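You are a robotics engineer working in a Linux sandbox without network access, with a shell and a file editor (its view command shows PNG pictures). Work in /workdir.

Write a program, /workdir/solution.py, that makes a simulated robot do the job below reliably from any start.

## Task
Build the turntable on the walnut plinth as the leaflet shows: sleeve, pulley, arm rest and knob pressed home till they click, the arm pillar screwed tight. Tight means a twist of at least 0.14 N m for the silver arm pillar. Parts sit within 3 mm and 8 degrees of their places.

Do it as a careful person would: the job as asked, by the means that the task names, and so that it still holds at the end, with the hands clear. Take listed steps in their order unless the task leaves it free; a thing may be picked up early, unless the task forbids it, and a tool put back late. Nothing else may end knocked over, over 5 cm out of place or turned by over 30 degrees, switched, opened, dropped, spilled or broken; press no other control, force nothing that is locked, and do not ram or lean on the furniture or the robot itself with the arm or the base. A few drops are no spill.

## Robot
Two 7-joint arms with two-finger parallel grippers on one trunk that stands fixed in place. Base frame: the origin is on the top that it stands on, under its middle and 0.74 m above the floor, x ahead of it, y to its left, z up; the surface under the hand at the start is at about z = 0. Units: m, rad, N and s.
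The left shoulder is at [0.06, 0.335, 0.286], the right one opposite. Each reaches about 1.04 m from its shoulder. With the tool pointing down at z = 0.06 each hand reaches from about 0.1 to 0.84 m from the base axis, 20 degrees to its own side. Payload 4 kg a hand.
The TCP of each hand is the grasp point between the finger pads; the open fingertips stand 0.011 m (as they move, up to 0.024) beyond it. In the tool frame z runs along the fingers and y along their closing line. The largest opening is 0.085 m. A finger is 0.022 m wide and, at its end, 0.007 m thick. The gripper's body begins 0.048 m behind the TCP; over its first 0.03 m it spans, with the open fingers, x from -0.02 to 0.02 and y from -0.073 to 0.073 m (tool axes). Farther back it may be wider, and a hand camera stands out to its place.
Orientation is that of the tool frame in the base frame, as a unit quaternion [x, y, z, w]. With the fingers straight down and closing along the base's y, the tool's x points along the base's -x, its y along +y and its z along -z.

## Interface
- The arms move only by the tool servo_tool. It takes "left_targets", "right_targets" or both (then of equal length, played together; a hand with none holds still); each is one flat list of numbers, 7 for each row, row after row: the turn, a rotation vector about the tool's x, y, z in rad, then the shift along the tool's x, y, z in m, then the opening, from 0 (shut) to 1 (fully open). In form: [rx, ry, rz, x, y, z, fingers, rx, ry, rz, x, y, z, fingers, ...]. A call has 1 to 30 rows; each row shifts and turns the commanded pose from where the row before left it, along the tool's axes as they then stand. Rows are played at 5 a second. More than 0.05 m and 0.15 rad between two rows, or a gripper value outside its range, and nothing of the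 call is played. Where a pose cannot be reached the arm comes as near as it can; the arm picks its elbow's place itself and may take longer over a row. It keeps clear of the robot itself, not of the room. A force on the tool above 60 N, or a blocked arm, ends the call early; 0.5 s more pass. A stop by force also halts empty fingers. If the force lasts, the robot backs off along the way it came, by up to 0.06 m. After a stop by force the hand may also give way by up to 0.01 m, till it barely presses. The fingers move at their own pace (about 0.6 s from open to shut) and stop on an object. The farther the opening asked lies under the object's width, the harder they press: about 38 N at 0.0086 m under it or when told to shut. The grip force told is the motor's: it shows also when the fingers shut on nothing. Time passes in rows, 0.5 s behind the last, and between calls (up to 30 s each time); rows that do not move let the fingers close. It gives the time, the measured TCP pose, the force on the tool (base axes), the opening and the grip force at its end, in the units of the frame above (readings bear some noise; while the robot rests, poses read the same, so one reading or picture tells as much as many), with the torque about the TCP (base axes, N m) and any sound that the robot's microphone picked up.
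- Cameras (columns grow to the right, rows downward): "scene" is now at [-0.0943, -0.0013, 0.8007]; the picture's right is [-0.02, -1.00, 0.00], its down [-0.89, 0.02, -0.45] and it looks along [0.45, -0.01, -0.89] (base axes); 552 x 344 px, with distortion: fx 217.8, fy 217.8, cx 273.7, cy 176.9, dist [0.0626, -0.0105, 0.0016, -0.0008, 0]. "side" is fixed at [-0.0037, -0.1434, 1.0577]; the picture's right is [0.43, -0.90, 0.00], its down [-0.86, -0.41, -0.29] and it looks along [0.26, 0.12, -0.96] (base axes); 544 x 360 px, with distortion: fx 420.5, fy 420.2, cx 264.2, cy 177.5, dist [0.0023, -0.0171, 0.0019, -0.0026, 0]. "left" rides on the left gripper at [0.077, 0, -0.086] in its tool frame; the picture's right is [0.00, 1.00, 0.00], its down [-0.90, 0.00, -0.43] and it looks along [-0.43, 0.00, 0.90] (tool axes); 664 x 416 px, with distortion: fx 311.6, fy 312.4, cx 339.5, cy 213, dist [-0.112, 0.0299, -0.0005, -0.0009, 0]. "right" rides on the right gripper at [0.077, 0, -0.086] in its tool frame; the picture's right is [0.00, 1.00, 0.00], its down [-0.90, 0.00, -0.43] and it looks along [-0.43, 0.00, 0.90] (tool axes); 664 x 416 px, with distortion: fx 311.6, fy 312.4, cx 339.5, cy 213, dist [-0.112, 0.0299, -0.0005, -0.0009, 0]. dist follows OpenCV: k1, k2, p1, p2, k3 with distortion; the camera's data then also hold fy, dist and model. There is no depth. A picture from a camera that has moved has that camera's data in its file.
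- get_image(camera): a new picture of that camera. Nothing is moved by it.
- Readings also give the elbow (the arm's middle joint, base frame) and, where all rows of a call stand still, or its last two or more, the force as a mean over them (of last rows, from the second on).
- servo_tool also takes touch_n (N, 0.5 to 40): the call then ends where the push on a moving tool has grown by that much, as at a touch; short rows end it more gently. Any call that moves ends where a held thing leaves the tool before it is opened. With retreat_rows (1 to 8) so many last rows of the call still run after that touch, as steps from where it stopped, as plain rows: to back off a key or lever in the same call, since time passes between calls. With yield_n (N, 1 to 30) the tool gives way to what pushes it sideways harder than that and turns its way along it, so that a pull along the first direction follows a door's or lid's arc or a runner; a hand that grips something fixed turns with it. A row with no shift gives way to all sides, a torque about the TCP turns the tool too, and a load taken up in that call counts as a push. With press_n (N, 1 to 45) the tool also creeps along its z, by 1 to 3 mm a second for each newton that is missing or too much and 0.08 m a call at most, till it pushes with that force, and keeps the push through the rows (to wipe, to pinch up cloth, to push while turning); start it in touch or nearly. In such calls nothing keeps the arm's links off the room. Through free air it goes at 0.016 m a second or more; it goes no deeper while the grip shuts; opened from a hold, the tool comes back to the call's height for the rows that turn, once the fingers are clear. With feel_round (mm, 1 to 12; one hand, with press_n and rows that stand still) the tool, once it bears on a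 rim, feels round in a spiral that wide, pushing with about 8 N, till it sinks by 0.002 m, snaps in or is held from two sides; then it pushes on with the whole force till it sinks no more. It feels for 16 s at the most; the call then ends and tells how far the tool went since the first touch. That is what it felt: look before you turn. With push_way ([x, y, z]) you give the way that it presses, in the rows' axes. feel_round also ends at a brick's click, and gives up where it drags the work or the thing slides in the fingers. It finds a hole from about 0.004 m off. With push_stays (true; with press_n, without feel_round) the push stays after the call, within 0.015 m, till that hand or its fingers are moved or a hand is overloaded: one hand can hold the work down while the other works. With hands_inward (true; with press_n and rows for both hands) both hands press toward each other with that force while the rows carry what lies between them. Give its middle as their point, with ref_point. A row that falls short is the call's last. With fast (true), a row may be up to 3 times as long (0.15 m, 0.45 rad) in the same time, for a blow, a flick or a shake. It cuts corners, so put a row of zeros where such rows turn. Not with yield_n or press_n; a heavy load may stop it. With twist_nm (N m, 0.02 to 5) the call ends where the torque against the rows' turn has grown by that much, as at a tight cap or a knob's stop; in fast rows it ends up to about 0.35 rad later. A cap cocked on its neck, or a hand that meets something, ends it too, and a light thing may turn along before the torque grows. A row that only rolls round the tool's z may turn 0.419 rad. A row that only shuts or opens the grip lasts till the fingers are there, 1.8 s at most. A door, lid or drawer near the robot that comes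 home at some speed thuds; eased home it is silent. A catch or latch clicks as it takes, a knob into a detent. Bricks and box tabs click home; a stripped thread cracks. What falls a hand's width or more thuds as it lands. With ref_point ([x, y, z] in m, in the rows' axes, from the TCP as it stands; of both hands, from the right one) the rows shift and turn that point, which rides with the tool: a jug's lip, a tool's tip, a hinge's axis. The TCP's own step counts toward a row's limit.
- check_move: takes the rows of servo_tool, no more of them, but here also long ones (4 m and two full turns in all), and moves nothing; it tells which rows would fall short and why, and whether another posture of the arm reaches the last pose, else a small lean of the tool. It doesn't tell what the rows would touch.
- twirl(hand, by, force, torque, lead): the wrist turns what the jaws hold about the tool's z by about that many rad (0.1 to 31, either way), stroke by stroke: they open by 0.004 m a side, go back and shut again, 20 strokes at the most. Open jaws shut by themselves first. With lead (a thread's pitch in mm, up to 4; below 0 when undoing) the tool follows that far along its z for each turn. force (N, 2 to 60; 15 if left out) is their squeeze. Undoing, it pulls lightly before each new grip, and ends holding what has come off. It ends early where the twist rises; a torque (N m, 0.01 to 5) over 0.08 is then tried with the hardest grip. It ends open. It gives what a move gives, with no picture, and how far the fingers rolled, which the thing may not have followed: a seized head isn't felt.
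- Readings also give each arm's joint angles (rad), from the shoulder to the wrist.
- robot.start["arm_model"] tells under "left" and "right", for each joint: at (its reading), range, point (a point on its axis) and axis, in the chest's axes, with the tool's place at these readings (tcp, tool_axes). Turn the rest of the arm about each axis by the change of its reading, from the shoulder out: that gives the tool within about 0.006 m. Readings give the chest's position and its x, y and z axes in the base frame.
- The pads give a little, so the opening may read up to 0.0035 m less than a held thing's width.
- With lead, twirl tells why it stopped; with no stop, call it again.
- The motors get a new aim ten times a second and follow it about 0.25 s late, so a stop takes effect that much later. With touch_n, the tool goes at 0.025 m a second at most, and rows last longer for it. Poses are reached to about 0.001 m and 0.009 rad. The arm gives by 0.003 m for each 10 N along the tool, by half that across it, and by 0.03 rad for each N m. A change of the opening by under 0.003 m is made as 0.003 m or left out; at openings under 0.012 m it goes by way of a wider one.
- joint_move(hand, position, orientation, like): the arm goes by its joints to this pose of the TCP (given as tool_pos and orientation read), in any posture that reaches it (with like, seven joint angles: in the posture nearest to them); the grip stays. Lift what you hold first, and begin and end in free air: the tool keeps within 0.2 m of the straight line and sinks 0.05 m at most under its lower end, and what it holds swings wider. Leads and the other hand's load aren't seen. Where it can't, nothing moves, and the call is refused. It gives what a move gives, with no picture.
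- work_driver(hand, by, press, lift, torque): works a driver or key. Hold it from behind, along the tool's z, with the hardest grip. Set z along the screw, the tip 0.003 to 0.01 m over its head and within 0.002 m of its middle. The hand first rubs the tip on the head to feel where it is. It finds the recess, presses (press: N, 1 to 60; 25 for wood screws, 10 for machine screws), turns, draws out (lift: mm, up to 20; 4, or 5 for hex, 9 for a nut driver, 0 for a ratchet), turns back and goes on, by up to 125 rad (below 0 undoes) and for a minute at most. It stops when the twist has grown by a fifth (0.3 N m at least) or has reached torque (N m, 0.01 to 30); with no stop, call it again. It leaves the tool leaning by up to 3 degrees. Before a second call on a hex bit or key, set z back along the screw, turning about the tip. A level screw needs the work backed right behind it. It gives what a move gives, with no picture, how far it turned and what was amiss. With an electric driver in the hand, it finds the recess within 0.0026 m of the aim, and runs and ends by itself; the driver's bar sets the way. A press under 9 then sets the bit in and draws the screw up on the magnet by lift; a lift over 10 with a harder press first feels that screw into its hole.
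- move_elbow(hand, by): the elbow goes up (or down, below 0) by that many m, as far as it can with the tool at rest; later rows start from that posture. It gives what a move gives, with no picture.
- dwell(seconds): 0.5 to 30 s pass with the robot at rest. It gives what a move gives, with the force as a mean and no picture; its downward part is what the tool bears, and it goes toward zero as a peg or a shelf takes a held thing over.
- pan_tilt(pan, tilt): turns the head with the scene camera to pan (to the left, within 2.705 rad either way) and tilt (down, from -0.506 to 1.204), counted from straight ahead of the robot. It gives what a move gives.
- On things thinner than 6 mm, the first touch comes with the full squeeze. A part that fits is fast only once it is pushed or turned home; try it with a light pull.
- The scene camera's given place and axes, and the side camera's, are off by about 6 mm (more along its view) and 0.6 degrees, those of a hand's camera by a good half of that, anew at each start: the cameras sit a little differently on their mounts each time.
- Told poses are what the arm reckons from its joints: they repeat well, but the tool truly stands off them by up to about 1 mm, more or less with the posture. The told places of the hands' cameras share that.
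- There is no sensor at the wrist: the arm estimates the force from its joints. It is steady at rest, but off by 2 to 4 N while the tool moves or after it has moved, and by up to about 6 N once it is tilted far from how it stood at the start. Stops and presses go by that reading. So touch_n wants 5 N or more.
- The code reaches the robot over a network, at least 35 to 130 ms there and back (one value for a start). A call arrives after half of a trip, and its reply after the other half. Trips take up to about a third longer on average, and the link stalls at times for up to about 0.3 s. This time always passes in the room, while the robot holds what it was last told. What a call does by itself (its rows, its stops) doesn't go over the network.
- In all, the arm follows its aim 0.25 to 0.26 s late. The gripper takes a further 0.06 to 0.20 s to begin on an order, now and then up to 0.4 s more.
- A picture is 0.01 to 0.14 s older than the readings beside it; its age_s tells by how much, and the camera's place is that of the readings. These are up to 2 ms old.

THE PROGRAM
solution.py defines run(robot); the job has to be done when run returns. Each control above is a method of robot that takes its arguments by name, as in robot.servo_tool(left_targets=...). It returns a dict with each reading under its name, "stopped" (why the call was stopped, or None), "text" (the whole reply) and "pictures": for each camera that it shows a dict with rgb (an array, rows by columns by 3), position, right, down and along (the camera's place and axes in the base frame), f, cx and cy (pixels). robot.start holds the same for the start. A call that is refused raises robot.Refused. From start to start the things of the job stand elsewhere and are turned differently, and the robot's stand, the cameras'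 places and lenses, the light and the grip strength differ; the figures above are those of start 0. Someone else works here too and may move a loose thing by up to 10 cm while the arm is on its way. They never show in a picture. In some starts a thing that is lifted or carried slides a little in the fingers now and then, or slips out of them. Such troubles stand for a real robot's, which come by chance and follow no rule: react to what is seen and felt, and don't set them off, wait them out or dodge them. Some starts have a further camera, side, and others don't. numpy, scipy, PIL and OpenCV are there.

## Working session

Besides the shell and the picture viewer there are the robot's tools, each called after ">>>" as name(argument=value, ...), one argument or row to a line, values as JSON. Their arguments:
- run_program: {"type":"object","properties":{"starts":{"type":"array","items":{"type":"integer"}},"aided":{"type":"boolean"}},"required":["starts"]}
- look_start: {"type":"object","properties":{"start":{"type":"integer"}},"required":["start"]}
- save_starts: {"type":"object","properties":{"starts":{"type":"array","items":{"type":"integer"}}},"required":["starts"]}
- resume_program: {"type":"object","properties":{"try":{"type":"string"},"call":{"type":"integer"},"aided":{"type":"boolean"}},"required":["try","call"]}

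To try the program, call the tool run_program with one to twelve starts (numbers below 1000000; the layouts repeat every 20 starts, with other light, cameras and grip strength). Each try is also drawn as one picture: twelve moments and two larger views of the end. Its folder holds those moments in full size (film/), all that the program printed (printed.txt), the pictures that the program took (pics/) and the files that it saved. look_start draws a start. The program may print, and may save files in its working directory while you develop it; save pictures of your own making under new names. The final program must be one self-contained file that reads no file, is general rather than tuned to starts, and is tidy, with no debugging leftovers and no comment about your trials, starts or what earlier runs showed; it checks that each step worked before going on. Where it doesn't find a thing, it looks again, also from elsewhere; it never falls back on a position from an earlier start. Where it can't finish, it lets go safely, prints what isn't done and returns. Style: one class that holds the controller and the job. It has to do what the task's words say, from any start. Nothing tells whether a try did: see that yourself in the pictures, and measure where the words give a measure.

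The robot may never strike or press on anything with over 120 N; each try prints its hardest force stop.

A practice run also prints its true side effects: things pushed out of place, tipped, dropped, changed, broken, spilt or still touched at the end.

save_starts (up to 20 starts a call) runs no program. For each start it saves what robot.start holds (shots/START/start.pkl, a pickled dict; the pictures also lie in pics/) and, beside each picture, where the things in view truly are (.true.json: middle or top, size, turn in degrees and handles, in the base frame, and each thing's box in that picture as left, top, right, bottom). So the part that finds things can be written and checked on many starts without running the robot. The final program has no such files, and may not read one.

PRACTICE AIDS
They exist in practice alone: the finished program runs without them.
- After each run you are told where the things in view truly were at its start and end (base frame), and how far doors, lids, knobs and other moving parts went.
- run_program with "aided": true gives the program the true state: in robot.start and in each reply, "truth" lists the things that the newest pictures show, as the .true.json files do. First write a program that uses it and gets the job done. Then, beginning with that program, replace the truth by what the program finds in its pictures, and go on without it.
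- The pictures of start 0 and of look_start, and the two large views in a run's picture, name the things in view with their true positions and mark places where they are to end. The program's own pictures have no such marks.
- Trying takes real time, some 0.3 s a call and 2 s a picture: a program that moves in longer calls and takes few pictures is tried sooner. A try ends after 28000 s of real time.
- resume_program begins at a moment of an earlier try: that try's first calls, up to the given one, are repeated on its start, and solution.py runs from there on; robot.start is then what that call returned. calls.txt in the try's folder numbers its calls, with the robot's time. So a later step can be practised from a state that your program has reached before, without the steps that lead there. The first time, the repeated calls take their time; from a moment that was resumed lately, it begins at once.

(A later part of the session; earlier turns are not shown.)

```bash
cd /workdir; cat src/d_see.py
```

```text
    # ------------------------------------------------------------ looking

    @staticmethod
    def lens_of(picture):
        return SimpleNamespace(fx=picture["f"], fy=picture.get("fy", picture["f"]), cx=picture["cx"], cy=picture["cy"],
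                               dist=np.array(picture.get("dist", np.zeros(5))), size=picture["rgb"].shape[1::-1])

    def look(self, hand):
        picture = self.call("get_image", camera=hand)["pictures"][hand]
        image = cv2.GaussianBlur(picture["rgb"].astype(np.float32), (0, 0), 0.7)
        field = edge_field(image)
        return SimpleNamespace(hand=hand, tool=self.pose(hand), opening=self.opening(hand), lens=self.lens[hand],
                               image=image, field=field, materials=materials(image, field))

    def camera(self, view):
        return view.tool @ self.mount[view.hand]

    def seen_edges(self, view, camera, thing, pose, screens=()):
        """The edges of a thing that show in a view, in the thing's frame."""
        eye = carry(inverse(pose), camera[:3, 3])
        edges = outline(thing, eye)
        local = carry(inverse(camera) @ pose, edges[:, :3])
        edges = edges[(local[:, 2] > 0.04) & in_picture(view.lens, project(view.lens, local))]
        edges = edges[~hidden(thing.solids, edges[:, :3], eye)]
        screens = placed(finger_solids(view.opening), view.tool) + list(screens)
        return edges[~hidden(screens, carry(pose, edges[:, :3]), camera[:3, 3])]

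    def fit_edges(self, arrange, count, reaches, screens=()):
        """Fit `count` unknowns, each in units of its uncertainty, to the edges in the pictures.

        arrange(x) lists (view, camera pose, thing, thing's pose); the result is x and the share of edges found."""
        x, found = np.zeros(count), 0.0
        for reach in reaches:
            probes = [arrange(x + 0.01 * step) for step in np.eye(count)]
            slopes, offsets, contrasts = [], [], []
            for k, (view, camera, thing, pose) in enumerate(arrange(x)):
                edges = self.seen_edges(view, camera, thing, pose, screens)
                if len(edges) < 5:
                    continue
                pixels, normals = edge_pixels(view.lens, inverse(camera) @ pose, edges)
                moved = [project(view.lens, carry(inverse(p[k][1]) @ p[k][3], edges[:, :3])) for p in probes]
                slopes.append(((np.array(moved) - pixels) * normals).sum(-1).T / 0.01)
                offset, contrast = find_edges(view.image, pixels, normals, reach)
                offsets.append(offset)
                contrasts.append(contrast)
            if not slopes:
                return x, 0.0
            slope, offset, contrast = np.vstack(slopes), np.concatenate(offsets), np.concatenate(contrasts)
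            step = np.zeros(count)
            for tolerance in (1.0, 0.4, 0.25, 0.25, 0.25):
                miss = offset - slope @ step
                weight = contrast ** 2 / (contrast ** 2 + 64) / (1 + (miss / (tolerance * reach)) ** 2)
                step = np.linalg.solve(slope.T @ (slope * weight[:, None]) + np.eye(count),
                                       slope.T @ (weight * offset) - x)
            x = x + step
            found = float(np.mean((np.abs(offset - slope @ step) < 0.8) & (contrast > 4)))
        return x, found

    def refine(self, thing, pose, views, spread, reaches, screens=()):
        """Fit a thing's pose; spread gives the uncertainty of its six freedoms (or a matrix of them)."""
        spread = np.diag(spread) if np.ndim(spread) == 1 else spread
        spread = spread[:, np.abs(spread).sum(0) > 0]
        x, found = self.fit_edges(lambda x: [(v, self.camera(v), thing, nudged(pose, spread @ x)) for v in views],
                                  spread.shape[1], reaches, screens)
        return nudged(pose, spread @ x), found

    def vantages(self, hand, target, distances, leans=(-0.3, 0, 0.25), pitches=(-0.25, 0)):
        """Clear poses from which the hand's camera has the target in sight, with the effort to get there."""
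        poses = []
        for azimuth, lean, far, pitch in product(np.arange(24) * np.pi / 12, leans, distances, pitches):
            camera = frame(tool_turn(azimuth, lean)) @ self.mount[hand]
            eye = target - far * camera[:3, :3] @ (0, np.sin(pitch), np.cos(pitch))
            poses.append(frame(tool_turn(azimuth, lean), eye - camera[:3, 3]))
        poses, effort = self.reachable(hand, np.array(poses))
        screens = self.tall_things(hand)
        around = target + 0.02 * np.array([EX, -EX, EY, -EY]) + 0.012 * EZ
        around = around[distance(screens, around) > 0.003]
        around = around[~hidden(screens, around, target + 0.004 * EZ)] if distance(screens, target) > 0 else around
        clear = np.array([not hidden(screens, around, (pose @ self.mount[hand])[:3, 3]).any() for pose in poses], bool)
        return poses[clear], effort[clear]

    def tall_things(self, hand):
        return (MAST + self.column(hand) + self.column(self.other(hand)) + self.arm_solids(self.other(hand))
                + placed(LEAFLET.solids, self.leaflet) + self.clutter)

    def reachable(self, hand, poses):
        spheres, solids = self.moving_spheres(hand), self.obstacles()
        gap, room = self.room_for(hand, poses, spheres, solids)
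        poses = poses[(gap > 0.025) & (room > 0.1)]
        if len(poses):
            poses = poses[clearance(solids, carry_all(poses, spheres[:, :3]), spheres[:, 3]).min(1) > 0.02]
        return poses, self.effort(hand, poses)

    def effort(self, hand, poses):
        """The largest turn of a joint on the way to each pose."""
        if not len(poses):
            return np.zeros(0)
        angles = self.postures(hand, np.concatenate([self.aim[hand][None], poses]))[0]
        angles[0, 6] = self.joints(hand)[6]
        return np.abs((angles[1:] - angles[0]) * (1.5, 1.5, 1, 1.5, 1, 1, 1)).max(1)

    def look_from(self, hand, poses, costs):
        """A picture from the cheapest of the poses that the arm gets to, or None."""
        for k in np.argsort(costs)[:6]:
            if self.travel(hand, poses[k]):
                return self.look(hand)
        return None

    # ------------------------------------------------------------ the plinth and the cameras

    def glimpse_plinth(self, picture):
        """The plinth's rough pose and how well it stands out: the red-brown oblong in a picture from afar."""
        cell = 0.004
        grid = np.stack(np.meshgrid(np.arange(-0.1, 0.9, cell), np.arange(-0.9, 0.9, cell), PLINTH_TOP * MM,
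                                    indexing="ij"), -1)[:, :, 0]
        camera = frame(np.c_[picture["right"], picture["down"], picture["along"]], picture["position"])
        lens = self.lens_of(picture)
        pixels = project(lens, carry(inverse(camera), grid))
        rgb = sample(picture["rgb"].astype(np.float32), pixels) + 8
        red = np.log(rgb[..., 0] / rgb[..., 1])
        red = np.clip(red - np.median(red), 0.1, 0.5) * in_picture(lens, pixels, 0)
        along, across = np.abs(np.mgrid[-50:51, -50:51] * cell)
        best = (-np.inf, None)
        for yaw in np.radians(np.arange(-40, 41, 2)):
            spin = cv2.getRotationMatrix2D((50, 50), np.degrees(yaw), 1)
            inside, border = (cv2.warpAffine(((along < 0.105 + m) & (across < 0.145 + m)).astype(np.float32), spin,
                                             (101, 101)) for m in (0, 0.02))
            border -= inside
            score = cv2.filter2D(red.astype(np.float32), -1, inside / inside.sum() - border / border.sum())
            at = np.unravel_index(score.argmax(), score.shape)
            if score[at] > best[0]:
                best = (score[at], frame(turn(yaw * EZ), grid[at] * (1, 1, 0)))
        return best

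    def find_plinth(self):
        score, pose = self.glimpse_plinth(self.robot.start["pictures"]["scene"])
        for pan in (0, -0.6, 0.6):
            if score > 0.12:
                break
            self.call("pan_tilt", pan=pan, tilt=1.0)
            score, pose = self.glimpse_plinth(self.call("get_image", camera="scene")["pictures"]["scene"])
        if score <= 0.12:
            raise Setback("the plinth is not to be seen")
        self.plinth = self.board = pose
        self.leaflet = pose @ frame(None, (0.14, 0, 0))

    def adjust(self, hand, views, thing, reaches):
        """Fit the camera's mount, and for the first camera the plinth's pose; tells the share of edges found."""
        views = [v for v in views if len(self.seen_edges(v, self.camera(v), thing, self.plinth)) > 60]
        first = not self.calibrated - {hand}
        mount, plinth = self.mount[hand], self.plinth
        spread = np.r_[[0.003] * 3, [0.007] * 3, np.array([0.01, 0.01, 0, 0, 0, 0.03]) * (1 if first else 0.05),
                       [0.0003] * 3 * len(views)]

        def arrange(x):
            step = x * spread
            return [(view, shifted(view.tool, slack) @ mount @ nudged(np.eye(4), step[:6]), thing,
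                     nudged(plinth, step[6:12])) for view, slack in zip(views, step[12:].reshape(-1, 3))]

        x, found = self.fit_edges(arrange, len(spread), reaches)
        self.mount[hand] = mount @ nudged(np.eye(4), (x * spread)[:6])
        if first:
            self.plinth = self.board = nudged(plinth, (x * spread)[6:12])
        return found

    def calibrate(self, hand):
        """Find how the hand's camera sits on its mount, from views of the plinth from several sides."""
        toward = unit((self.arms[hand].shoulder - self.plinth[:3, 3]) * (1, 1, 0))
        views = []
        for far, lean, aside in ((0.3, -0.2, 0), (0.22, 0, 0.06), (0.3, 0, 0), (0.22, -0.3, -0.06)):
            target = carry(self.plinth, (-0.01, aside, PLINTH_TOP * MM)) + 0.04 * toward
            poses, effort = self.vantages(hand, target, (far, far + 0.05), (lean, lean - 0.15, lean + 0.15), (-0.15,))
            likeness = sum(np.exp(3 * (poses[:, :3, 0] @ v.tool[:3, 0] - 1)) for v in views)
            view = self.look_from(hand, poses, 0.15 * effort + likeness)
            views += [view] if view else []
        if not self.calibrated:
            self.place_plinth(views)
        self.adjust(hand, views, DECK, (12, 12, 12, 8, 8, 8, 5, 4))
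        if len(views) < 2 or self.adjust(hand, views, PLINTH, (3, 2, 2, 2)) < 0.45:
            self.mount[hand] = CAMERA_MOUNT
            raise Setback(f"the {hand} camera does not make out the plinth")
        self.calibrated.add(hand)
        return views

    def best_outline(self, views, shade, poses, inside, outside):
        """The pose at which the pictures' shade falls off most from the inside points to the outside ones."""
        score = np.zeros(len(poses))
        for view in views:
            within, without = (project(view.lens, carry_all(inverse(self.camera(view)) @ poses, points))
                               for points in (inside, outside))
            image = shade(view.image + 10)
            contrast = np.clip(sample(image, within) - sample(image, without), -0.3, 0.3)
            score += (contrast * in_picture(view.lens, within)).sum(1)
        return poses[score.argmax()]

    def place_plinth(self, views):
        """Place the plinth by its red-brown top."""
        corners = np.array([(1, 1), (1, -1), (-1, -1), (-1, 1), (1, 1)])
        inside, outside = (np.vstack([stroke((*a, PLINTH_TOP), (*b, PLINTH_TOP), 2 * size.max() / 12)[:, :3]
                                      for a, b in zip(corners * size, corners[1:] * size)])
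                           for size in (np.array([99, 139]), np.array([111, 151])))
        shifts = np.arange(-0.033, 0.034, 0.003)
        poses = np.array([self.plinth @ frame(turn(yaw * EZ), (x, y, 0))
                          for x, y, yaw in product(shifts, shifts, np.radians(np.arange(-6, 6.1, 1)))])
        self.plinth = self.best_outline(views, lambda rgb: np.log(rgb[..., 0] / rgb[..., 1]), poses, inside, outside)

    def place_leaflet(self, views):
        """Place the leaflet by its white border."""
        rim = np.vstack([stroke((-2, -210, 4), (-2, 210, 4), 14)] + [stroke((-2, y, 5), (-2, y, 200), 14) for y in (-210, 210)])
        inward = 0.003 * np.where(rim[:, 2:3] > 0.005, -np.sign(rim[:, 1:2]) * EY, EZ)
        inside, outside = ((rim[:, :3] + side * inward) @ turn(LEAFLET_LEAN * EY).T for side in (1, -1))
        poses = np.array([self.board @ frame(turn(yaw * EZ), (x, y, 0)) for x, y, yaw in product(
            np.arange(0.125, 0.215, 0.003), np.arange(-0.06, 0.061, 0.003), np.radians(np.arange(-8, 8.1, 0.8)))])
        self.leaflet = self.best_outline(views, lambda rgb: np.log(rgb.min(-1)), poses, inside, outside)

    def place_shirt(self, views):
        """Place the shirt by its yellow outline."""
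        hem = np.vstack([stroke((*a, 8), (*b, 8), 15)[:, :3] for a, b in zip(SHIRT_HEM, SHIRT_HEM[1:] + SHIRT_HEM)])
        poses = np.array([self.board @ frame(None, (x, y, 0))
                          for x, y in product(np.arange(-0.1, 0.18, 0.005), np.arange(-0.65, -0.45, 0.005))])
        self.clutter = placed(SHIRT, self.best_outline(views, lambda rgb: 0.5 * np.log(rgb[..., 1] / rgb[..., 2]), poses,
                                                       hem * (0.9, 0.9, 2), hem * (1.1, 1.1, 0)))

    # ------------------------------------------------------------ looking over the table

    def patch(self, xs, ys, spacing=0.03):
        """Points on the table, by their extents about the board."""
        return carry(self.board, [(x, y, 0.01) for x in np.arange(xs[0], xs[1] + 1e-6, spacing)
                                  for y in np.arange(ys[0], ys[1] + 1e-6, spacing)])

    def in_sight(self, hand, tool, points):
        """Which of the points a picture from this pose shows well."""
        camera, lens = tool @ self.mount[hand], self.lens[hand]
        local = carry(inverse(camera), points)
        ray = camera[:3, 3] - points
        good = (in_picture(lens, project(lens, local), 25) & (local[:, 2] > 0)
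                & (np.linalg.norm(ray, axis=1) < 0.45) & (unit(ray)[:, 2] > 0.68))
        screens = self.tall_things(hand) + placed(DECK.solids, self.plinth) + placed(finger_solids(OPEN), tool)
        good[good] = ~hidden(screens, points[good], camera[:3, 3], 0.004)
        return good

    def survey(self, hand, points, views=(), most=9):
        """Pictures that, with those at hand, show each of the points twice."""
        self.set_jaws(hand, OPEN)
        spots = {tuple(np.round(p[:2] / 0.09) * 0.09) for p in points}
        poses = np.array([frame(tool_turn(azimuth, lean), (x, y, height)) for (x, y), azimuth, (lean, height) in
                          product(spots, np.arange(8) * np.pi / 4 + 0.3, ((-0.3, 0.21), (0, 0.24)))])
        poses, _ = self.reachable(hand, poses)
        if not len(poses):
            return []
        shows = np.array([self.in_sight(hand, pose, points) for pose in poses])
        wanted = np.full(len(points), 2.0) - sum(self.in_sight(v.hand, v.tool, points) for v in views)
        chosen = []
        while len(chosen) < most:
            gain = shows @ np.maximum(wanted, 0) ** 2
            for pose in chosen:
                gain[np.linalg.norm((poses @ self.mount[hand] - pose @ self.mount[hand])[:, :3, 3], axis=1) < 0.08] = 0
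            if gain.max() < 6:
                break
            chosen.append(poses[gain.argmax()])
            wanted = wanted - shows[gain.argmax()]
        taken = []
        while chosen:
            pose = chosen.pop(int(self.effort(hand, np.array(chosen)).argmin()))
            if self.travel(hand, pose):
                taken.append(self.look(hand))
        return taken
```

```bash
cd /workdir; cat src/e_find.py
```

```text
    # ------------------------------------------------------------ telling how a small part lies

    def ground(self, points):
        """The height of the table, the board or the plinth under each point."""
        x, y = np.abs(carry(inverse(self.board), points) - BOARD.solids[0].pose[:3, 3]).T[:2]
        u, v = np.abs(carry(inverse(self.plinth), points)).T[:2]
        board, deck = BOARD.solids[0].half - MM, DECK.solids[0].half - MM
        return np.select([(u < deck[0]) & (v < deck[1]), (x < board[0]) & (y < board[1])], [PLINTH_TOP, BOARD_TOP]).T * MM

    def window(self, view, material, centre, cell, half):
        """A view's edges and material round a point, square on to the line of sight, in cells of that size."""
        camera = self.camera(view)
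        far = np.linalg.norm(centre - camera[:3, 3])
        sight = swing(EZ, (centre - camera[:3, 3]) / far)
        fine = int(np.clip(np.ceil(cell * view.lens.fx / far), 1, 5))
        size = (2 * half + 1) * fine
        grid = (np.mgrid[:size, :size][::-1].transpose(1, 2, 0) - (size - 1) / 2) * cell / fine
        pixels = project(view.lens, carry(inverse(camera), centre + grid @ sight[:, :2].T))
        layers = np.dstack([edge_field(sample(view.image, pixels)), sample(view.materials[material], pixels) - 0.45])
        layers = cv2.GaussianBlur((layers * in_picture(view.lens, pixels)[..., None]).astype(np.float32), (0, 0), 0.6 * fine)
        return cv2.resize(layers, (2 * half + 1,) * 2, interpolation=cv2.INTER_AREA), sight, far

    def guesses(self, name, centre, views, radius, axes, cell, count):
        """The likeliest poses of a small part, with one of these axes and its middle within that radius of a point."""
        part = PARTS[name]
        slack, half = int(np.ceil(radius / cell)), int(1.25 * part.radius / cell) + 1
        shifts = np.mgrid[-slack:slack + 1, -slack:slack + 1, -slack:slack + 1].reshape(3, -1).T
        shifts = shifts[np.linalg.norm(shifts, axis=1) <= slack + 0.5]
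        score = np.zeros((len(axes), len(shifts)), np.float32)
        for view in views:
            layers, sight, far = self.window(view, part.material, centre, cell, half + slack)
            windows = np.ascontiguousarray(sliding_window_view(layers, (2 * slack + 1,) * 2, (0, 1)))
            columns, rows = (np.clip(np.round(shifts @ sight[:, :2]).astype(int), -slack, slack) + slack).T
            for k, axis in enumerate(axes @ sight):
                edges, area = aspect(name, 3 * round(np.degrees(np.arccos(np.clip(-axis[2], -1, 1))) / 3))
                rotation = facing(axis, -EZ)
                points, along = np.vstack([edges[:, :3], area]) @ rotation.T, edges[:, 3:] @ rotation[:2].T
                u, v = np.clip(np.round(points[:, :2] * far / (far + points[:, 2:]) / cell).astype(int) + half, 0, 2 * half).T
                length = np.hypot(*along.T)
                weights = np.zeros((len(points), 3), np.float32)
                weights[:len(edges), :2] = -doubled(along) / (length[:, None] + 1e-6) / np.sqrt(length.sum())
                weights[len(edges):, 2] = 0.2 / np.sqrt(len(area))
                score[k] += np.tensordot(weights, windows[v, u], 2)[rows, columns] / len(views)
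        depth = np.min([(z * MM - part.middle[2]) * axes[:, 2] - diameter * MM / 2 * np.hypot(*axes.T[:2])
                        for diameter, *ends in part.sections for z in ends], 0)
        ground = self.ground(centre + part.radius * np.array([0 * EZ, EX, -EX, EY, -EY]))
        bottom = centre[2] + shifts[:, 2] * cell + depth[:, None]
        score -= 2 * ramp(ground.min() - bottom, cell, 3 * cell) + 0.5 * ramp(bottom - ground.max(), 2 * cell, 4 * cell)
        poses = []
        while len(poses) < count:
            k, at = np.unravel_index(score.argmax(), score.shape)
            rotation = swing(EZ, axes[k])
            poses.append(frame(rotation, centre + shifts[at] * cell - rotation @ part.middle))
            score[np.ix_(axes @ axes[k] > np.cos(4.5 * cell / part.radius),
                         np.linalg.norm(shifts - shifts[at], axis=1) < 3.2)] = -np.inf
        return poses

    def edge_match(self, thing, pose, views, screens=()):
        """How well the pictures bear out each visible edge point of a thing, from 0 to 1."""
        matches = [np.zeros(0)]
        for view in views:
            camera = self.camera(view)
            edges = self.seen_edges(view, camera, thing, pose, screens)
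            if len(edges):
                pixels, normals = edge_pixels(view.lens, inverse(camera) @ pose, edges)
                offset, contrast = find_edges(view.image, pixels, normals, 2)
                agreement = (sample(view.field, pixels) * doubled(normals)).sum(-1)
                matches.append(np.maximum(agreement, 0) * np.exp(-(offset / 0.9) ** 2) * (contrast > 0))
        return np.concatenate(matches)

    def likeness(self, name, pose, views, screens=()):
        """How much the pictures look like the part in this pose: about 1 for a clear match, 0 for none."""
        part, matches = PARTS[name], self.edge_match(PARTS[name], pose, views, screens)
        if name not in SMALL_PARTS:
            return float((matches.mean() - 0.15) / 0.4) if len(matches) >= 40 else 0.0
        middle, shares = carry(pose, part.middle), [np.zeros(0)]
        for view in views:
            camera = self.camera(view)
            toward = unit(camera[:3, 3] - middle)
            area = aspect(name, 3 * round(np.degrees(angle_between(toward, pose[:3, 2])) / 3))[1]
            area = middle + area @ facing(pose[:3, 2], toward).T
            pixels = project(view.lens, carry(inverse(camera), area))
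            seen = in_picture(view.lens, pixels) & ~hidden(screens, area + 0.5 * part.radius * toward, camera[:3, 3])
            shares.append(sample(view.materials[part.material], pixels[seen]))
        shares = np.concatenate(shares)
        if len(matches) < 20 or len(shares) < 20:
            return 0.0
        return float((matches.mean() - 0.15) / 0.4 * (0.3 + 0.7 * ramp(shares.mean(), 0.1, 0.7)))

    def supported(self, name, pose):
        """Whether a small part could rest in this pose, with its middle over what it touches."""
        points, middle = carry(pose, skin(name)), carry(pose, PARTS[name].middle)
        near = [s for s in self.obstacles([name]) if distance([s], middle) < PARTS[name].radius + 0.003]
        touching = points[(distance(near, points) < 0.0015) | (distance(self.clutter, points) < 0.015)]
        reach = (touching - middle) @ np.array([heading(k * np.pi / 6) for k in range(12)]).T
        return len(touching) > 0 and reach.max(0).min() > -0.003

    def credit(self, name, pose, views, screens=()):
        """A small part's likeness, less what speaks against a pose that is sunk in the ground or floats over it."""
        points = carry(pose, PARTS[name].edges[:, :3])
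        sunk = (self.ground(points) - points[:, 2]).max()
        return (self.likeness(name, pose, views, screens) * (1 if self.supported(name, pose) else 0.75)
                - 0.6 * ramp(sunk, 0.002, 0.009) - 0.2 * ramp(-sunk, 0.003, 0.009))

    def freedoms(self, name, pose, shift, tip):
        """A part's freedoms, as steps of its pose: shifts, tips about its middle and, if it tells, its spin."""
        part = PARTS[name]
        turns = pose[:3, :3] * (tip, tip, 2 * tip * part.keyed)
        return np.block([[shift * np.eye(3), np.cross(pose[:3, :3] @ part.middle, turns.T).T], [np.zeros((3, 3)), turns]])

    def fit_pose(self, name, pose, views, screens, spread):
        """Fit a small part's pose from a rough one, and its spin about its axis if that tells."""
        part = PARTS[name]
        pose = self.refine(part, pose, views, spread, (4, 3, 2, 2), screens)[0]
        if part.keyed:
            pose = max((pose @ frame(turn(k * np.pi / 10 * EZ)) for k in range(10)),
                       key=lambda p: (self.edge_match(part, p, views, screens) - 0.2).sum())
            pose = self.refine(part, pose, views, spread, (3, 2, 2), screens)[0]
        return pose

    def settle(self, name, pose, views, screens=()):
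        """A small part's pose, fitted freely, and its credit."""
        pose = self.fit_pose(name, pose, views, screens, self.freedoms(name, pose, 0.002, 0.1))
        return pose, self.credit(name, pose, views, screens)

    def lay_flat(self, name, pose, views, screens=()):
        """The nearest pose in which a small part rests on a flat top, fitted, and its credit, which counts for more."""
        part = PARTS[name]
        tilt = angle_between(pose[:3, 2], EZ)
        tilts = np.r_[part.tilts, np.pi - part.tilts] if part.reversible else part.tilts
        resting = tilts[np.abs(tilts - tilt).argmin()]
        rotation = turn((resting - tilt) * unit(np.cross(EZ, pose[:3, 2]) + 1e-9 * EX)) @ pose[:3, :3]
        flat = frame(rotation, carry(pose, part.middle) - rotation @ part.middle)
        points = carry(flat, skin(name))
        gap = (self.ground(points) - points[:, 2]).max()
        if abs(resting - tilt) > 0.35 or abs(gap) > 0.007:
            return pose, -1.0
        spread = np.diag([0.002, 0.002, 0, 0, 0, 0.1 * (0 < resting < np.pi)])
        spread[:3, 5] = np.cross(rotation @ part.middle, spread[3:, 5])
        spread[3:, 2] = 0.2 * part.keyed * flat[:3, 2]
        flat = self.fit_pose(name, shifted(flat, gap * EZ), views, screens, spread)
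        return flat, 1.2 * self.credit(name, flat, views, screens)

    def bore_shows(self, name, pose, views, screens):
        """How much darker the middle of a part's foot is than that of its top, as far as the views show these."""
        diameter, low, high = PARTS[name].sections[0]
        signs = []
        for view, (z, side) in product(views, ((low, -1), (high, 1))):
            inner, outer = (carry(pose, ring(d, z, count=12)[:, :3]) for d in (2.5, 0.6 * diameter))
            slant = side * pose[:3, 2] @ unit(self.camera(view)[:3, 3] - inner[0])
            (inner, _), (outer, seen) = (self.shows(view, points, screens) for points in (inner, outer))
            if slant > 0.4 and seen.all():
                inner, outer = (np.median(sample(view.image, pixels).sum(-1)) + 10 for pixels in (inner, outer))
                signs.append(-side * slant * np.clip(1 - inner / outer - 0.13, -0.13, 0.2))
        return sum(signs)

    def recognise(self, name, centre, views, radius, screens=()):
        """The best pose of a small part near a point, and its likeness."""
        part = PARTS[name]
        axes = directions(220)
        poses = self.guesses(name, centre, views, radius, axes[axes[:, 2] > (-0.05 if part.reversible else -2)],
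                             part.radius / 13, 4)
        if part.radius > 0.025:
            axes = directions(2400)
            axes = axes[np.abs(axes @ np.array([pose[:3, 2] for pose in poses[:2]]).T).max(1) > 0.955]
            poses += self.guesses(name, carry(poses[0], part.middle), views, 0.01, axes, 0.0012, 8)
        fits = sorted((self.settle(name, pose, views, screens) for pose in poses), key=lambda fit: -fit[1])[:2]
        if not part.reversible:
            flip = frame(turn(np.pi * EX), 2 * part.middle)
            fits += [self.settle(name, pose @ flip, views, screens) for pose, _ in fits]
        pose, credit = max(fits + [self.lay_flat(name, pose, views, screens) for pose, _ in fits], key=lambda fit: fit[1])
        return self.right_way_up(name, pose, views, screens), credit

    def right_way_up(self, name, pose, views, screens):
        """The knob's ends differ only in the bore: turn its pose over if that shows at its top."""
        if name == "knob" and self.bore_shows(name, pose, views, screens) < 0:
            return pose @ frame(turn(np.pi * EX), 2 * PARTS[name].middle)
        return pose

    def best_of(self, thing, poses, views, screens):
        """Of many poses near one another, the one whose edges the pictures show best."""
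        score, middle = np.zeros(len(poses)), poses[len(poses) // 2]
        for view in views:
            to_camera = inverse(self.camera(view))
            edges = self.seen_edges(view, self.camera(view), thing, middle, screens)[::2]
            if len(edges):
                pixels = project(view.lens, carry_all(to_camera @ poses, edges[:, :3]))
                normals = edge_pixels(view.lens, to_camera @ middle, edges)[1]
                score += (sample(cv2.GaussianBlur(view.field, (0, 0), 1), pixels) * doubled(normals)).sum((1, 2))
        return poses[score.argmax()]

    def recognise_large(self, name, spot, views, screens):
        """The best pose of the platter or the tonearm near a spot, and its likeness."""
        part, shifts, fits = PARTS[name], np.linspace(-0.015, 0.015, 13), []
        middle = np.r_[spot.point[:2], self.ground(spot.point) + part.middle[2]]
        for turned in (spot.turn, turn(np.pi * EZ) @ spot.turn)[:1 + (name == "tonearm")]:
            turns = [turn(yaw * EZ) @ turned for yaw in (np.linspace(-0.12, 0.12, 7) if name == "tonearm" else [0])]
            poses = np.array([frame(rotation, middle + (x, y, z) - rotation @ part.middle)
                              for rotation, z, x, y in product(turns, np.linspace(0, 0.012, 3), shifts, shifts)])
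            pose = self.best_of(part, poses, views, screens)
            if name == "platter":
                pose = max((pose @ frame(turn(spin * EZ)) for spin in np.arange(0, 2 * np.pi / 3, 0.05)),
                           key=lambda p: (self.edge_match(part, p, views, screens) - 0.2).sum())
            pose = self.refine(part, pose, views, self.freedoms(name, pose, 0.002, 0.02), (4, 3, 2, 2), screens)[0]
            fits.append((pose, self.likeness(name, pose, views, screens)))
        return max(fits, key=lambda fit: fit[1])

    # ------------------------------------------------------------ finding the parts

    def screens(self, without=()):
        """What may hide a part."""
        solids = MAST + self.column("left") + self.column("right") + placed(PLINTH.solids, self.plinth)
        solids += placed(LEAFLET.solids, self.leaflet) + placed(BOARD.solids[1:4], self.board)
        for name, pose in self.where.items():
            if name not in without:
                solids += placed(PARTS[name].solids if name != "platter" else [cylinder(180, 0, 9)], pose)
        return solids

    def shows(self, view, points, screens, border=6):
        """The pixels of the points in a view, and whether it shows them."""
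        camera = self.camera(view)
        local = carry(inverse(camera), points)
        pixels = project(view.lens, local)
        seen = in_picture(view.lens, pixels, border) & (local[:, 2] > 0.05) & (np.linalg.norm(local, axis=1) < 0.55)
        seen[seen] = ~hidden(placed(finger_solids(view.opening), view.tool) + screens, points[seen], camera[:3, 3], 0.001)
        return pixels, seen

    def best_views(self, views, point, screens, most=4):
        """The few views that show a point from nearest by and from the most different sides."""
        around = point + 0.012 * np.array([EX, -EX, EY, -EY]) + 0.008 * EZ
        views = [view for view in views if self.shows(view, around, screens)[1].sum() >= 3]
        rays, chosen = np.array([self.camera(view)[:3, 3] - point for view in views]), []
        while len(chosen) < min(most, len(views)):
            cost = np.linalg.norm(rays, axis=1) + 0.1 * sum(np.exp(12 * (unit(rays) @ unit(rays[k]) - 1)) for k in chosen)
            cost[chosen] = np.inf
            chosen.append(int(cost.argmin()))
        return [views[k] for k in chosen]

    def feet(self):
        """A grid of points on the table and what stands on it."""
        xs, ys = np.arange(-0.40, 0.37, GRID), np.arange(-0.67, 0.67, GRID)
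        feet = carry(self.board, np.stack(np.meshgrid(xs, ys, 0, indexing="ij"), -1).reshape(-1, 3))
        return np.c_[feet[:, :2], self.ground(feet)].reshape(len(xs), len(ys), 3)

    def chart(self, views):
        """A grid at a few heights over the table, and how much each node looks like each material in the views."""
        feet, heights = self.feet(), np.array([0.006, 0.014, 0.024, 0.036])
        shape, feet = (len(heights), *feet.shape[:2]), feet.reshape(-1, 3)
        nodes = feet + np.multiply.outer(heights, EZ)[:, None]
        names, screens = list(views[0].materials), self.screens(self.where) + self.clutter
        count, total, squares = np.zeros(len(feet)), *np.zeros((2, len(names), len(heights), len(feet)), np.float32)
        for view in views:
            seen = self.shows(view, feet + 0.012 * EZ, screens)[1]
            pixels = project(view.lens, carry(inverse(self.camera(view)), nodes[:, seen]))
            values = np.array([sample(view.materials[name], pixels) for name in names])
            count[seen] += 1
            total[..., seen] += values
            squares[..., seen] += values ** 2
        mean = total / np.maximum(count, 1)
        sure = (mean - 0.6 * np.sqrt(np.maximum(squares / np.maximum(count, 1) - mean ** 2, 0))) * (count >= 2)
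        return nodes.reshape(*shape, 3), dict(zip(names, np.maximum(sure, 0).astype(np.float32).reshape(-1, *shape)))

    def spots(self, name, nodes, chart, count):
        """The places where the chart shows a part's material in the shape of its footprint: point, turn and strength."""
        part, filters = PARTS[name], footprints(name)
        levels = chart["glint" if name == "pillar" else part.material]
        score = np.array([[cv2.filter2D(level, -1, kernel) for _, kernel in filters] for level in levels])
        score = score.reshape(-1, *levels.shape[1:])
        rows, columns = np.nonzero(score.max(0) > 0.08)
        level, way = np.divmod(score.argmax(0)[rows, columns], len(filters))
        points, strength = nodes[level, rows, columns], score.max(0)[rows, columns]
        if name in SMALL_PARTS:
            gap = distance(self.screens([name]) + placed(LEAFLET_STAND[1:], self.leaflet), points)
            strength *= 0.6 * ramp(gap, 0.001, 0.005) + 0.4 * ramp(gap, 0.008, 0.025)
            strength *= 0.4 + 0.6 * ramp(distance(self.clutter, points), 0.01, 0.025)
        spots = []
        while len(spots) < count and strength.max(initial=0) > 0.08:
            k = strength.argmax()
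            spots.append(SimpleNamespace(point=points[k], turn=filters[way[k]][0], strength=strength[k]))
            strength[np.linalg.norm((points - points[k])[:, :2], axis=1) < min(0.6 * part.radius + 0.006, 0.03)] = 0
        return spots

    def try_spot(self, name, spot, views):
        """A part's best pose at a spot, and the credit that the views give it."""
        part, screens = PARTS[name], self.screens([name])
        if name in SMALL_PARTS:
            views = self.best_views(views, spot.point, screens + self.clutter[2:], 3)
            if len(views) > 1:
                return self.recognise(name, spot.point, views, 0.006 + 0.25 * part.radius, screens)
            return frame(spot.turn, spot.point - spot.turn @ part.middle), 0.0
        points = spot.point + (part.edges[::5, :3] - part.middle) @ spot.turn.T
        views = sorted(views, key=lambda view: -self.shows(view, points, screens)[1].sum()
                       / np.linalg.norm(self.camera(view)[:3, 3] - spot.point))
        return self.recognise_large(name, spot, views[:4], screens)
```

```bash
cd /workdir; cat src/f_plan.py src/h_track.py
```

```text
    # ------------------------------------------------------------ planning a carry

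    def seat(self, name):
        """The pose in which a part is home."""
        if name == "counterweight" and "tonearm" in self.fitted:
            return self.where["tonearm"] @ frame(None, STEPS[name].seat - STEPS["tonearm"].seat)
        return self.plinth @ frame(None, STEPS[name].seat)

    def margin(self, name, tools, width, play):
        """How many times over (up to three) the hand has the room that it needs, with this play round the part."""
        shut = hand_spheres(width)
        spheres = np.vstack([hand_spheres(width + play), shut[shut[:, 2] == shut[:, 2].max()]])
        needed = 0.001 + 0.06 * (fingertip(width) - spheres[:, 2])
        gaps = clearance(self.obstacles([name]), carry_all(tools, spheres[:, :3]), spheres[:, 3], 3 * needed)
        return (gaps / needed).min(1)

    def grips(self, name, pose, ways=None):
        """For each hand, hold and spin about its axis: the tool's pose at a part, and how well the hand fits there."""
        ways = ways or holds(name)
        spins = np.array([pose @ frame(turn(spin * EZ)) for spin in ways.spins])
        tools = (spins[None] @ ways.tools[:, None]).reshape(-1, 4, 4)
        widths, merit = np.repeat(ways.widths, len(spins)), np.full((2, len(tools)), -np.inf)
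        floor = self.ground(carry(pose, PARTS[name].edges[:, :3])).min()
        for width in np.unique(widths):
            spheres = hand_spheres(width)
            able = np.nonzero((widths == width) & (tools[:, 2, 2] < -0.3) & (np.abs(tools[:, 2, 1]) < 0.45))[0]
            heights = tools[able, 2, :3] @ spheres[:, :3].T + tools[able, 2, 3:] - spheres[:, 3]
            able = able[heights.min(1) > floor + 0.001]
            if not len(able):
                continue
            fit = np.full(len(tools), -np.inf)
            tight = self.margin(name, tools[able], width, 0.004)
            able, tight = able[tight > 0.4], tight[tight > 0.4]
            if not len(able):
                continue
            fit[able] = (0.3 * self.margin(name, tools[able], width, 0.011).clip(-2, 2) - 0.8 / tight - 3 * (tight < 1)
                         - 2 * np.abs(tools[able, 2, 1]) - 0.7 * np.arccos(-tools[able, 2, 2].clip(-1, 1)))
            for k, hand in enumerate(HANDS):
                gap, room = self.room_for(hand, tools[able], spheres[spheres[:, 3] > 0.006], self.obstacles([name]), False)
                room = np.minimum(room, self.postures(hand, frame(None, 0.06 * EZ) @ tools[able])[1])
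                merit[k, able] = np.where((gap > 0.012) & (room > 0.06),
                                          fit[able] - 0.15 / room.clip(0.06, 0.4) - 0.02 / gap.clip(0.012, 1), -np.inf)
        shape = (len(ways.tools), len(spins))
        return SimpleNamespace(ways=ways, pose=pose, tools=tools.reshape(*shape, 4, 4), merit=merit.reshape(2, *shape))

    def takings(self, name, pose):
        """The grips on a part as it lies; one that is alike at both ends counts either way up."""
        part = PARTS[name]
        return [self.grips(name, p) for p in [pose, pose @ frame(turn(np.pi * EX), 2 * part.middle)][:1 + part.reversible]]

    def carries(self, starts, end, count=1, straight=False):
        """The best ways to carry a part from the grips at one pose to those at another.

        straight: the tool's z has to run along the part's axis."""
        ways, plans = end.ways, []
        for start, (k, hand) in product(starts, enumerate(HANDS)):
            able = np.nonzero(np.isfinite(start.merit[k].max(1) + end.merit[k].max(1))
                              & (np.abs(ways.leans) < (0.01 if straight else 4)))[0]
            if not len(able):
                continue
            wrists = [self.postures(hand, g.tools[able].reshape(-1, 4, 4))[0][:, 6].reshape(len(able), -1) for g in (start, end)]
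            merit = (ways.merits[able, None, None] + start.merit[k, able, :, None] + end.merit[k, able, None, :]
                     - 0.04 * np.abs(wrists[0][:, :, None] - wrists[1][:, None, :])
                     - 0.4 * (hand in self.parked) - 0.4 * (hand not in self.calibrated))
            for _ in range(count):
                h, i, j = np.unravel_index(merit.argmax(), merit.shape)
                if np.isfinite(merit[h, i, j]):
                    pick, drop = start.tools[able[h], i], end.tools[able[h], j]
                    plans.append(SimpleNamespace(hand=hand, merit=merit[h, i, j], width=ways.widths[able[h]], start=start.pose,
                                                 pick=pick, drop=drop, end=drop @ inverse(pick) @ start.pose))
                    alike = np.abs(ways.leans[able] - ways.leans[able[h]]) < 0.2
                    near = [np.cos(ways.spins - ways.spins[n]) > 0.8 for n in (i, j)]
                    merit -= 0.4 * alike[:, None, None] * (1.0 * near[0][:, None] + near[1])
                    merit[h, i, j] = -np.inf
        return sorted(plans, key=lambda plan: -plan.merit)

    def free_spots(self, name, count):
        """Flat places with room all round, where a part may be put down for a new grip."""
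        feet = self.feet()[::3, ::3].reshape(-1, 3)
        around = (PARTS[name].radius + 0.012) * np.array([heading(k * np.pi / 4) for k in range(8)])
        feet = feet[(np.ptp(self.ground(feet[:, None] + around), axis=1) == 0) & (feet[:, 0] > 0.12)]
        standing = [s for s in self.obstacles([name]) + MAST if not (s.half[:2] > 0.09).all()]
        gaps = np.min([distance(standing, feet + z * EZ) - 0.5 * z for z in (0.008, 0.03, 0.07)], 0) - PARTS[name].radius
        gaps = np.minimum(gaps, np.where(feet[:, 2] < 0.03, distance(placed(DECK.solids, self.plinth), feet + 0.03 * EZ), 1) - 0.04)
        reach = [np.abs(np.linalg.norm((feet - self.arms[hand].shoulder)[:, :2], axis=1) - 0.47) for hand in HANDS]
        merit = np.minimum(gaps, 0.05) - 0.05 * np.max(reach, 0) - 0.2 * np.min(reach, 0)
        spots = []
        while len(spots) < count:
            spots.append(feet[merit.argmax()])
            merit[np.linalg.norm(feet - spots[-1], axis=1) < 0.1] = -np.inf
        return spots

    def stops(self, name, spots):
        """Poses in which a part may be put down: for each spot, each way that it rests and each heading."""
        part = PARTS[name]
        for spot, tilt in product(spots, part.tilts[1:] if name == "hub" else part.tilts):
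            for yaw in np.arange(8 if 0 < tilt < np.pi or part.keyed else 1) * np.pi / 4:
                rotation = turn(yaw * EZ) @ turn(tilt * EY)
                pose = frame(rotation, spot - rotation @ part.middle)
                yield shifted(pose, (spot[2] - lowest(part, pose)) * EZ)

    def detours(self, name, starts, goal, straight):
        """Ways to put a part down elsewhere or otherwise, from where it is best carried on to its goal."""
        merits, spots, stops = goal.ways.merits, self.free_spots(name, 9), []
        taking = np.max([start.merit.max(2) for start in starts], 0) + merits
        fitting = np.where(np.abs(goal.ways.leans) < (0.01 if straight else 4), goal.merit.max(2), -np.inf)
        for batch in (spots[:2], spots[2:5], spots[5:]):
            stops += [self.grips(name, pose) for pose in self.stops(name, batch)]
            holding = np.array([stop.merit.max(2) for stop in stops])
            onward = (holding + merits + fitting).max((1, 2))
            for _ in range(2):
                further = (holding + onward[:, None, None]).max(0)
                onward = np.maximum(onward, (holding + merits + further).max((1, 2)) - 3)
            total = (holding + taking).max((1, 2)) + onward
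            if total.max() > -12:
                break
        plans = []
        for k in np.argsort(-total)[:4]:
            for plan in self.carries(starts, stops[k], 2) if np.isfinite(total[k]) else ():
                plan.merit += onward[k]
                plans.append(plan)
        return sorted(plans, key=lambda plan: -plan.merit)

    def drops(self, hand, ends):
        """The tool's poses that bring the held part, as it sits in the fingers, to one of the ends; the best first."""
        load, options = self.load[hand], []
        ways = hold_set([(inverse(load.pose), load.width, 0, 0)], PARTS[load.name].spins)
        for end in ends:
            grips = self.grips(load.name, end, ways)
            merit = grips.merit[HANDS.index(hand), 0] - 0.1 * self.effort(hand, grips.tools[0])
            options += [option for option in zip(merit, grips.tools[0]) if np.isfinite(option[0])]
        return [tool for _, tool in sorted(options, key=lambda option: -option[0])]

    # ------------------------------------------------------------ keeping track of things

    def forget(self, name):
        if name in self.where:
            self.last_seen[name] = self.where.pop(name)

    def is_there(self, name, pose, views, screens):
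        return self.likeness(name, pose, views, screens) > 0.25

    def middle(self, name):
        return carry(self.where[name], PARTS[name].middle)

    def close_ups(self, point, count, distances=(0.17, 0.21, 0.27), views=()):
        """Pictures of a point from near by and from different sides, by the hand that is at work if it can."""
        hands = sorted(HANDS, key=lambda h: (self.load[h] is None, h in self.parked))
        taken, screens = [], self.screens(self.where)
        for hand in hands:
            if self.load[self.other(hand)] or len(taken) == count:
                break
            self.ready(hand)
            if not self.load[hand]:
                self.jaws[hand] = OPEN
            poses, _ = self.vantages(hand, point, distances, (-0.45, -0.2, 0, 0.25))
            eyes = (poses @ self.mount[hand])[:, :3, 3]
            around = point + 0.012 * np.array([EX, -EX, EY, -EY]) + 0.008 * EZ
            blocked = np.array([hidden(screens, around, eye).sum() for eye in eyes])
            while len(taken) < count and len(poses):
                alike = sum(np.exp(8 * (unit(eyes - point) @ unit(self.camera(v)[:3, 3] - point) - 1)) for v in [*views, *taken])
                view = self.look_from(hand, poses, 0.2 * self.effort(hand, poses) + 2 * alike + 0.5 * blocked
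                                      + 8 * np.linalg.norm(eyes - point, axis=1))
                if not view:
                    break
                taken.append(view)
        return taken

    def audit(self, views):
        """Forget the loose parts that the views should show and do not."""
        for name in [name for name in self.where if name not in self.fitted]:
            part, screens = PARTS[name], self.screens([name])
            points = carry(self.where[name], part.edges[::5, :3])
            clear = [view for view in views if self.shows(view, points, screens)[1].mean() > 0.7
                     and np.linalg.norm(self.camera(view)[:3, 3] - self.middle(name)) < 0.33]
            if clear and not self.is_there(name, self.refit(name, clear)[0], clear, screens):
                self.forget(name)

    def refit(self, name, views):
        """A part's pose and likeness, fitted anew from where it is thought to be."""
        pose, screens = self.where[name], self.screens([name])
        if name in SMALL_PARTS:
            free = self.settle(name, pose, views, screens)
            pose, credit = max(free, self.lay_flat(name, free[0], views, screens), key=lambda fit: fit[1])
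            return self.right_way_up(name, pose, views, screens), credit
        pose = self.refine(PARTS[name], pose, views, self.freedoms(name, pose, 0.002, 0.01), (5, 3, 2, 2), screens)[0]
        return pose, self.likeness(name, pose, views, screens)

    def inspect(self, name):
        """Look at a part from near by, to know just how it lies; it is forgotten if it is not there."""
        part, screens = PARTS[name], self.screens([name])
        views = self.close_ups(self.middle(name), 2, 0.8 * part.radius + np.array([0.15, 0.19, 0.25]))
        fits = [self.refit(name, views)]
        if name in SMALL_PARTS and views:
            pose, likeness = self.recognise(name, self.middle(name), views, 0.008, screens)
            fits.append((pose, likeness - 0.05))
        self.where[name], likeness = max(fits, key=lambda fit: fit[1])
        if likeness < 0.3:
            self.forget(name)
        self.audit(views)

    def locate(self, name):
        """Know where all loose parts are, and just how this one lies."""
        for _ in range(3):
            self.search()
            if name in self.where:
                self.inspect(name)
            if name in self.where:
                self.search()
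                return
        raise Setback(f"the {name} is not to be found")

    def check_plinth(self):
        """Measure the plinth's pose again, and find it anew if it has been moved."""
        old = self.plinth
        for anew in (False, True):
            if anew:
                for hand in HANDS:
                    self.park(hand)
                self.plinth = self.glimpse_plinth(self.call("get_image", camera="scene")["pictures"]["scene"])[1]
            views = self.close_ups(carry(self.plinth, (-0.03, 0, PLINTH_TOP * MM)), 2 + anew, (0.27, 0.32))
            if anew:
                self.place_plinth(views)
            screens = [solid for name in self.fitted for solid in placed(PARTS[name].solids, self.plinth @ inverse(old) @ self.where[name])]
            screens += [solid for hand in HANDS if self.load[hand] for view in views
                        for solid in placed(PARTS[self.load[hand].name].solids, view.tool @ self.load[hand].pose)]
            pose, found = self.refine(DECK, self.plinth, views, np.array([0.004, 0.004, 0, 0, 0, 0.02]), (10, 8, 5, 3, 2, 2), screens)
            if found > 0.45:
                self.plinth = pose
                self.where.update({name: pose @ inverse(old) @ self.where[name] for name in self.fitted})
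                return
        self.plinth = old
```

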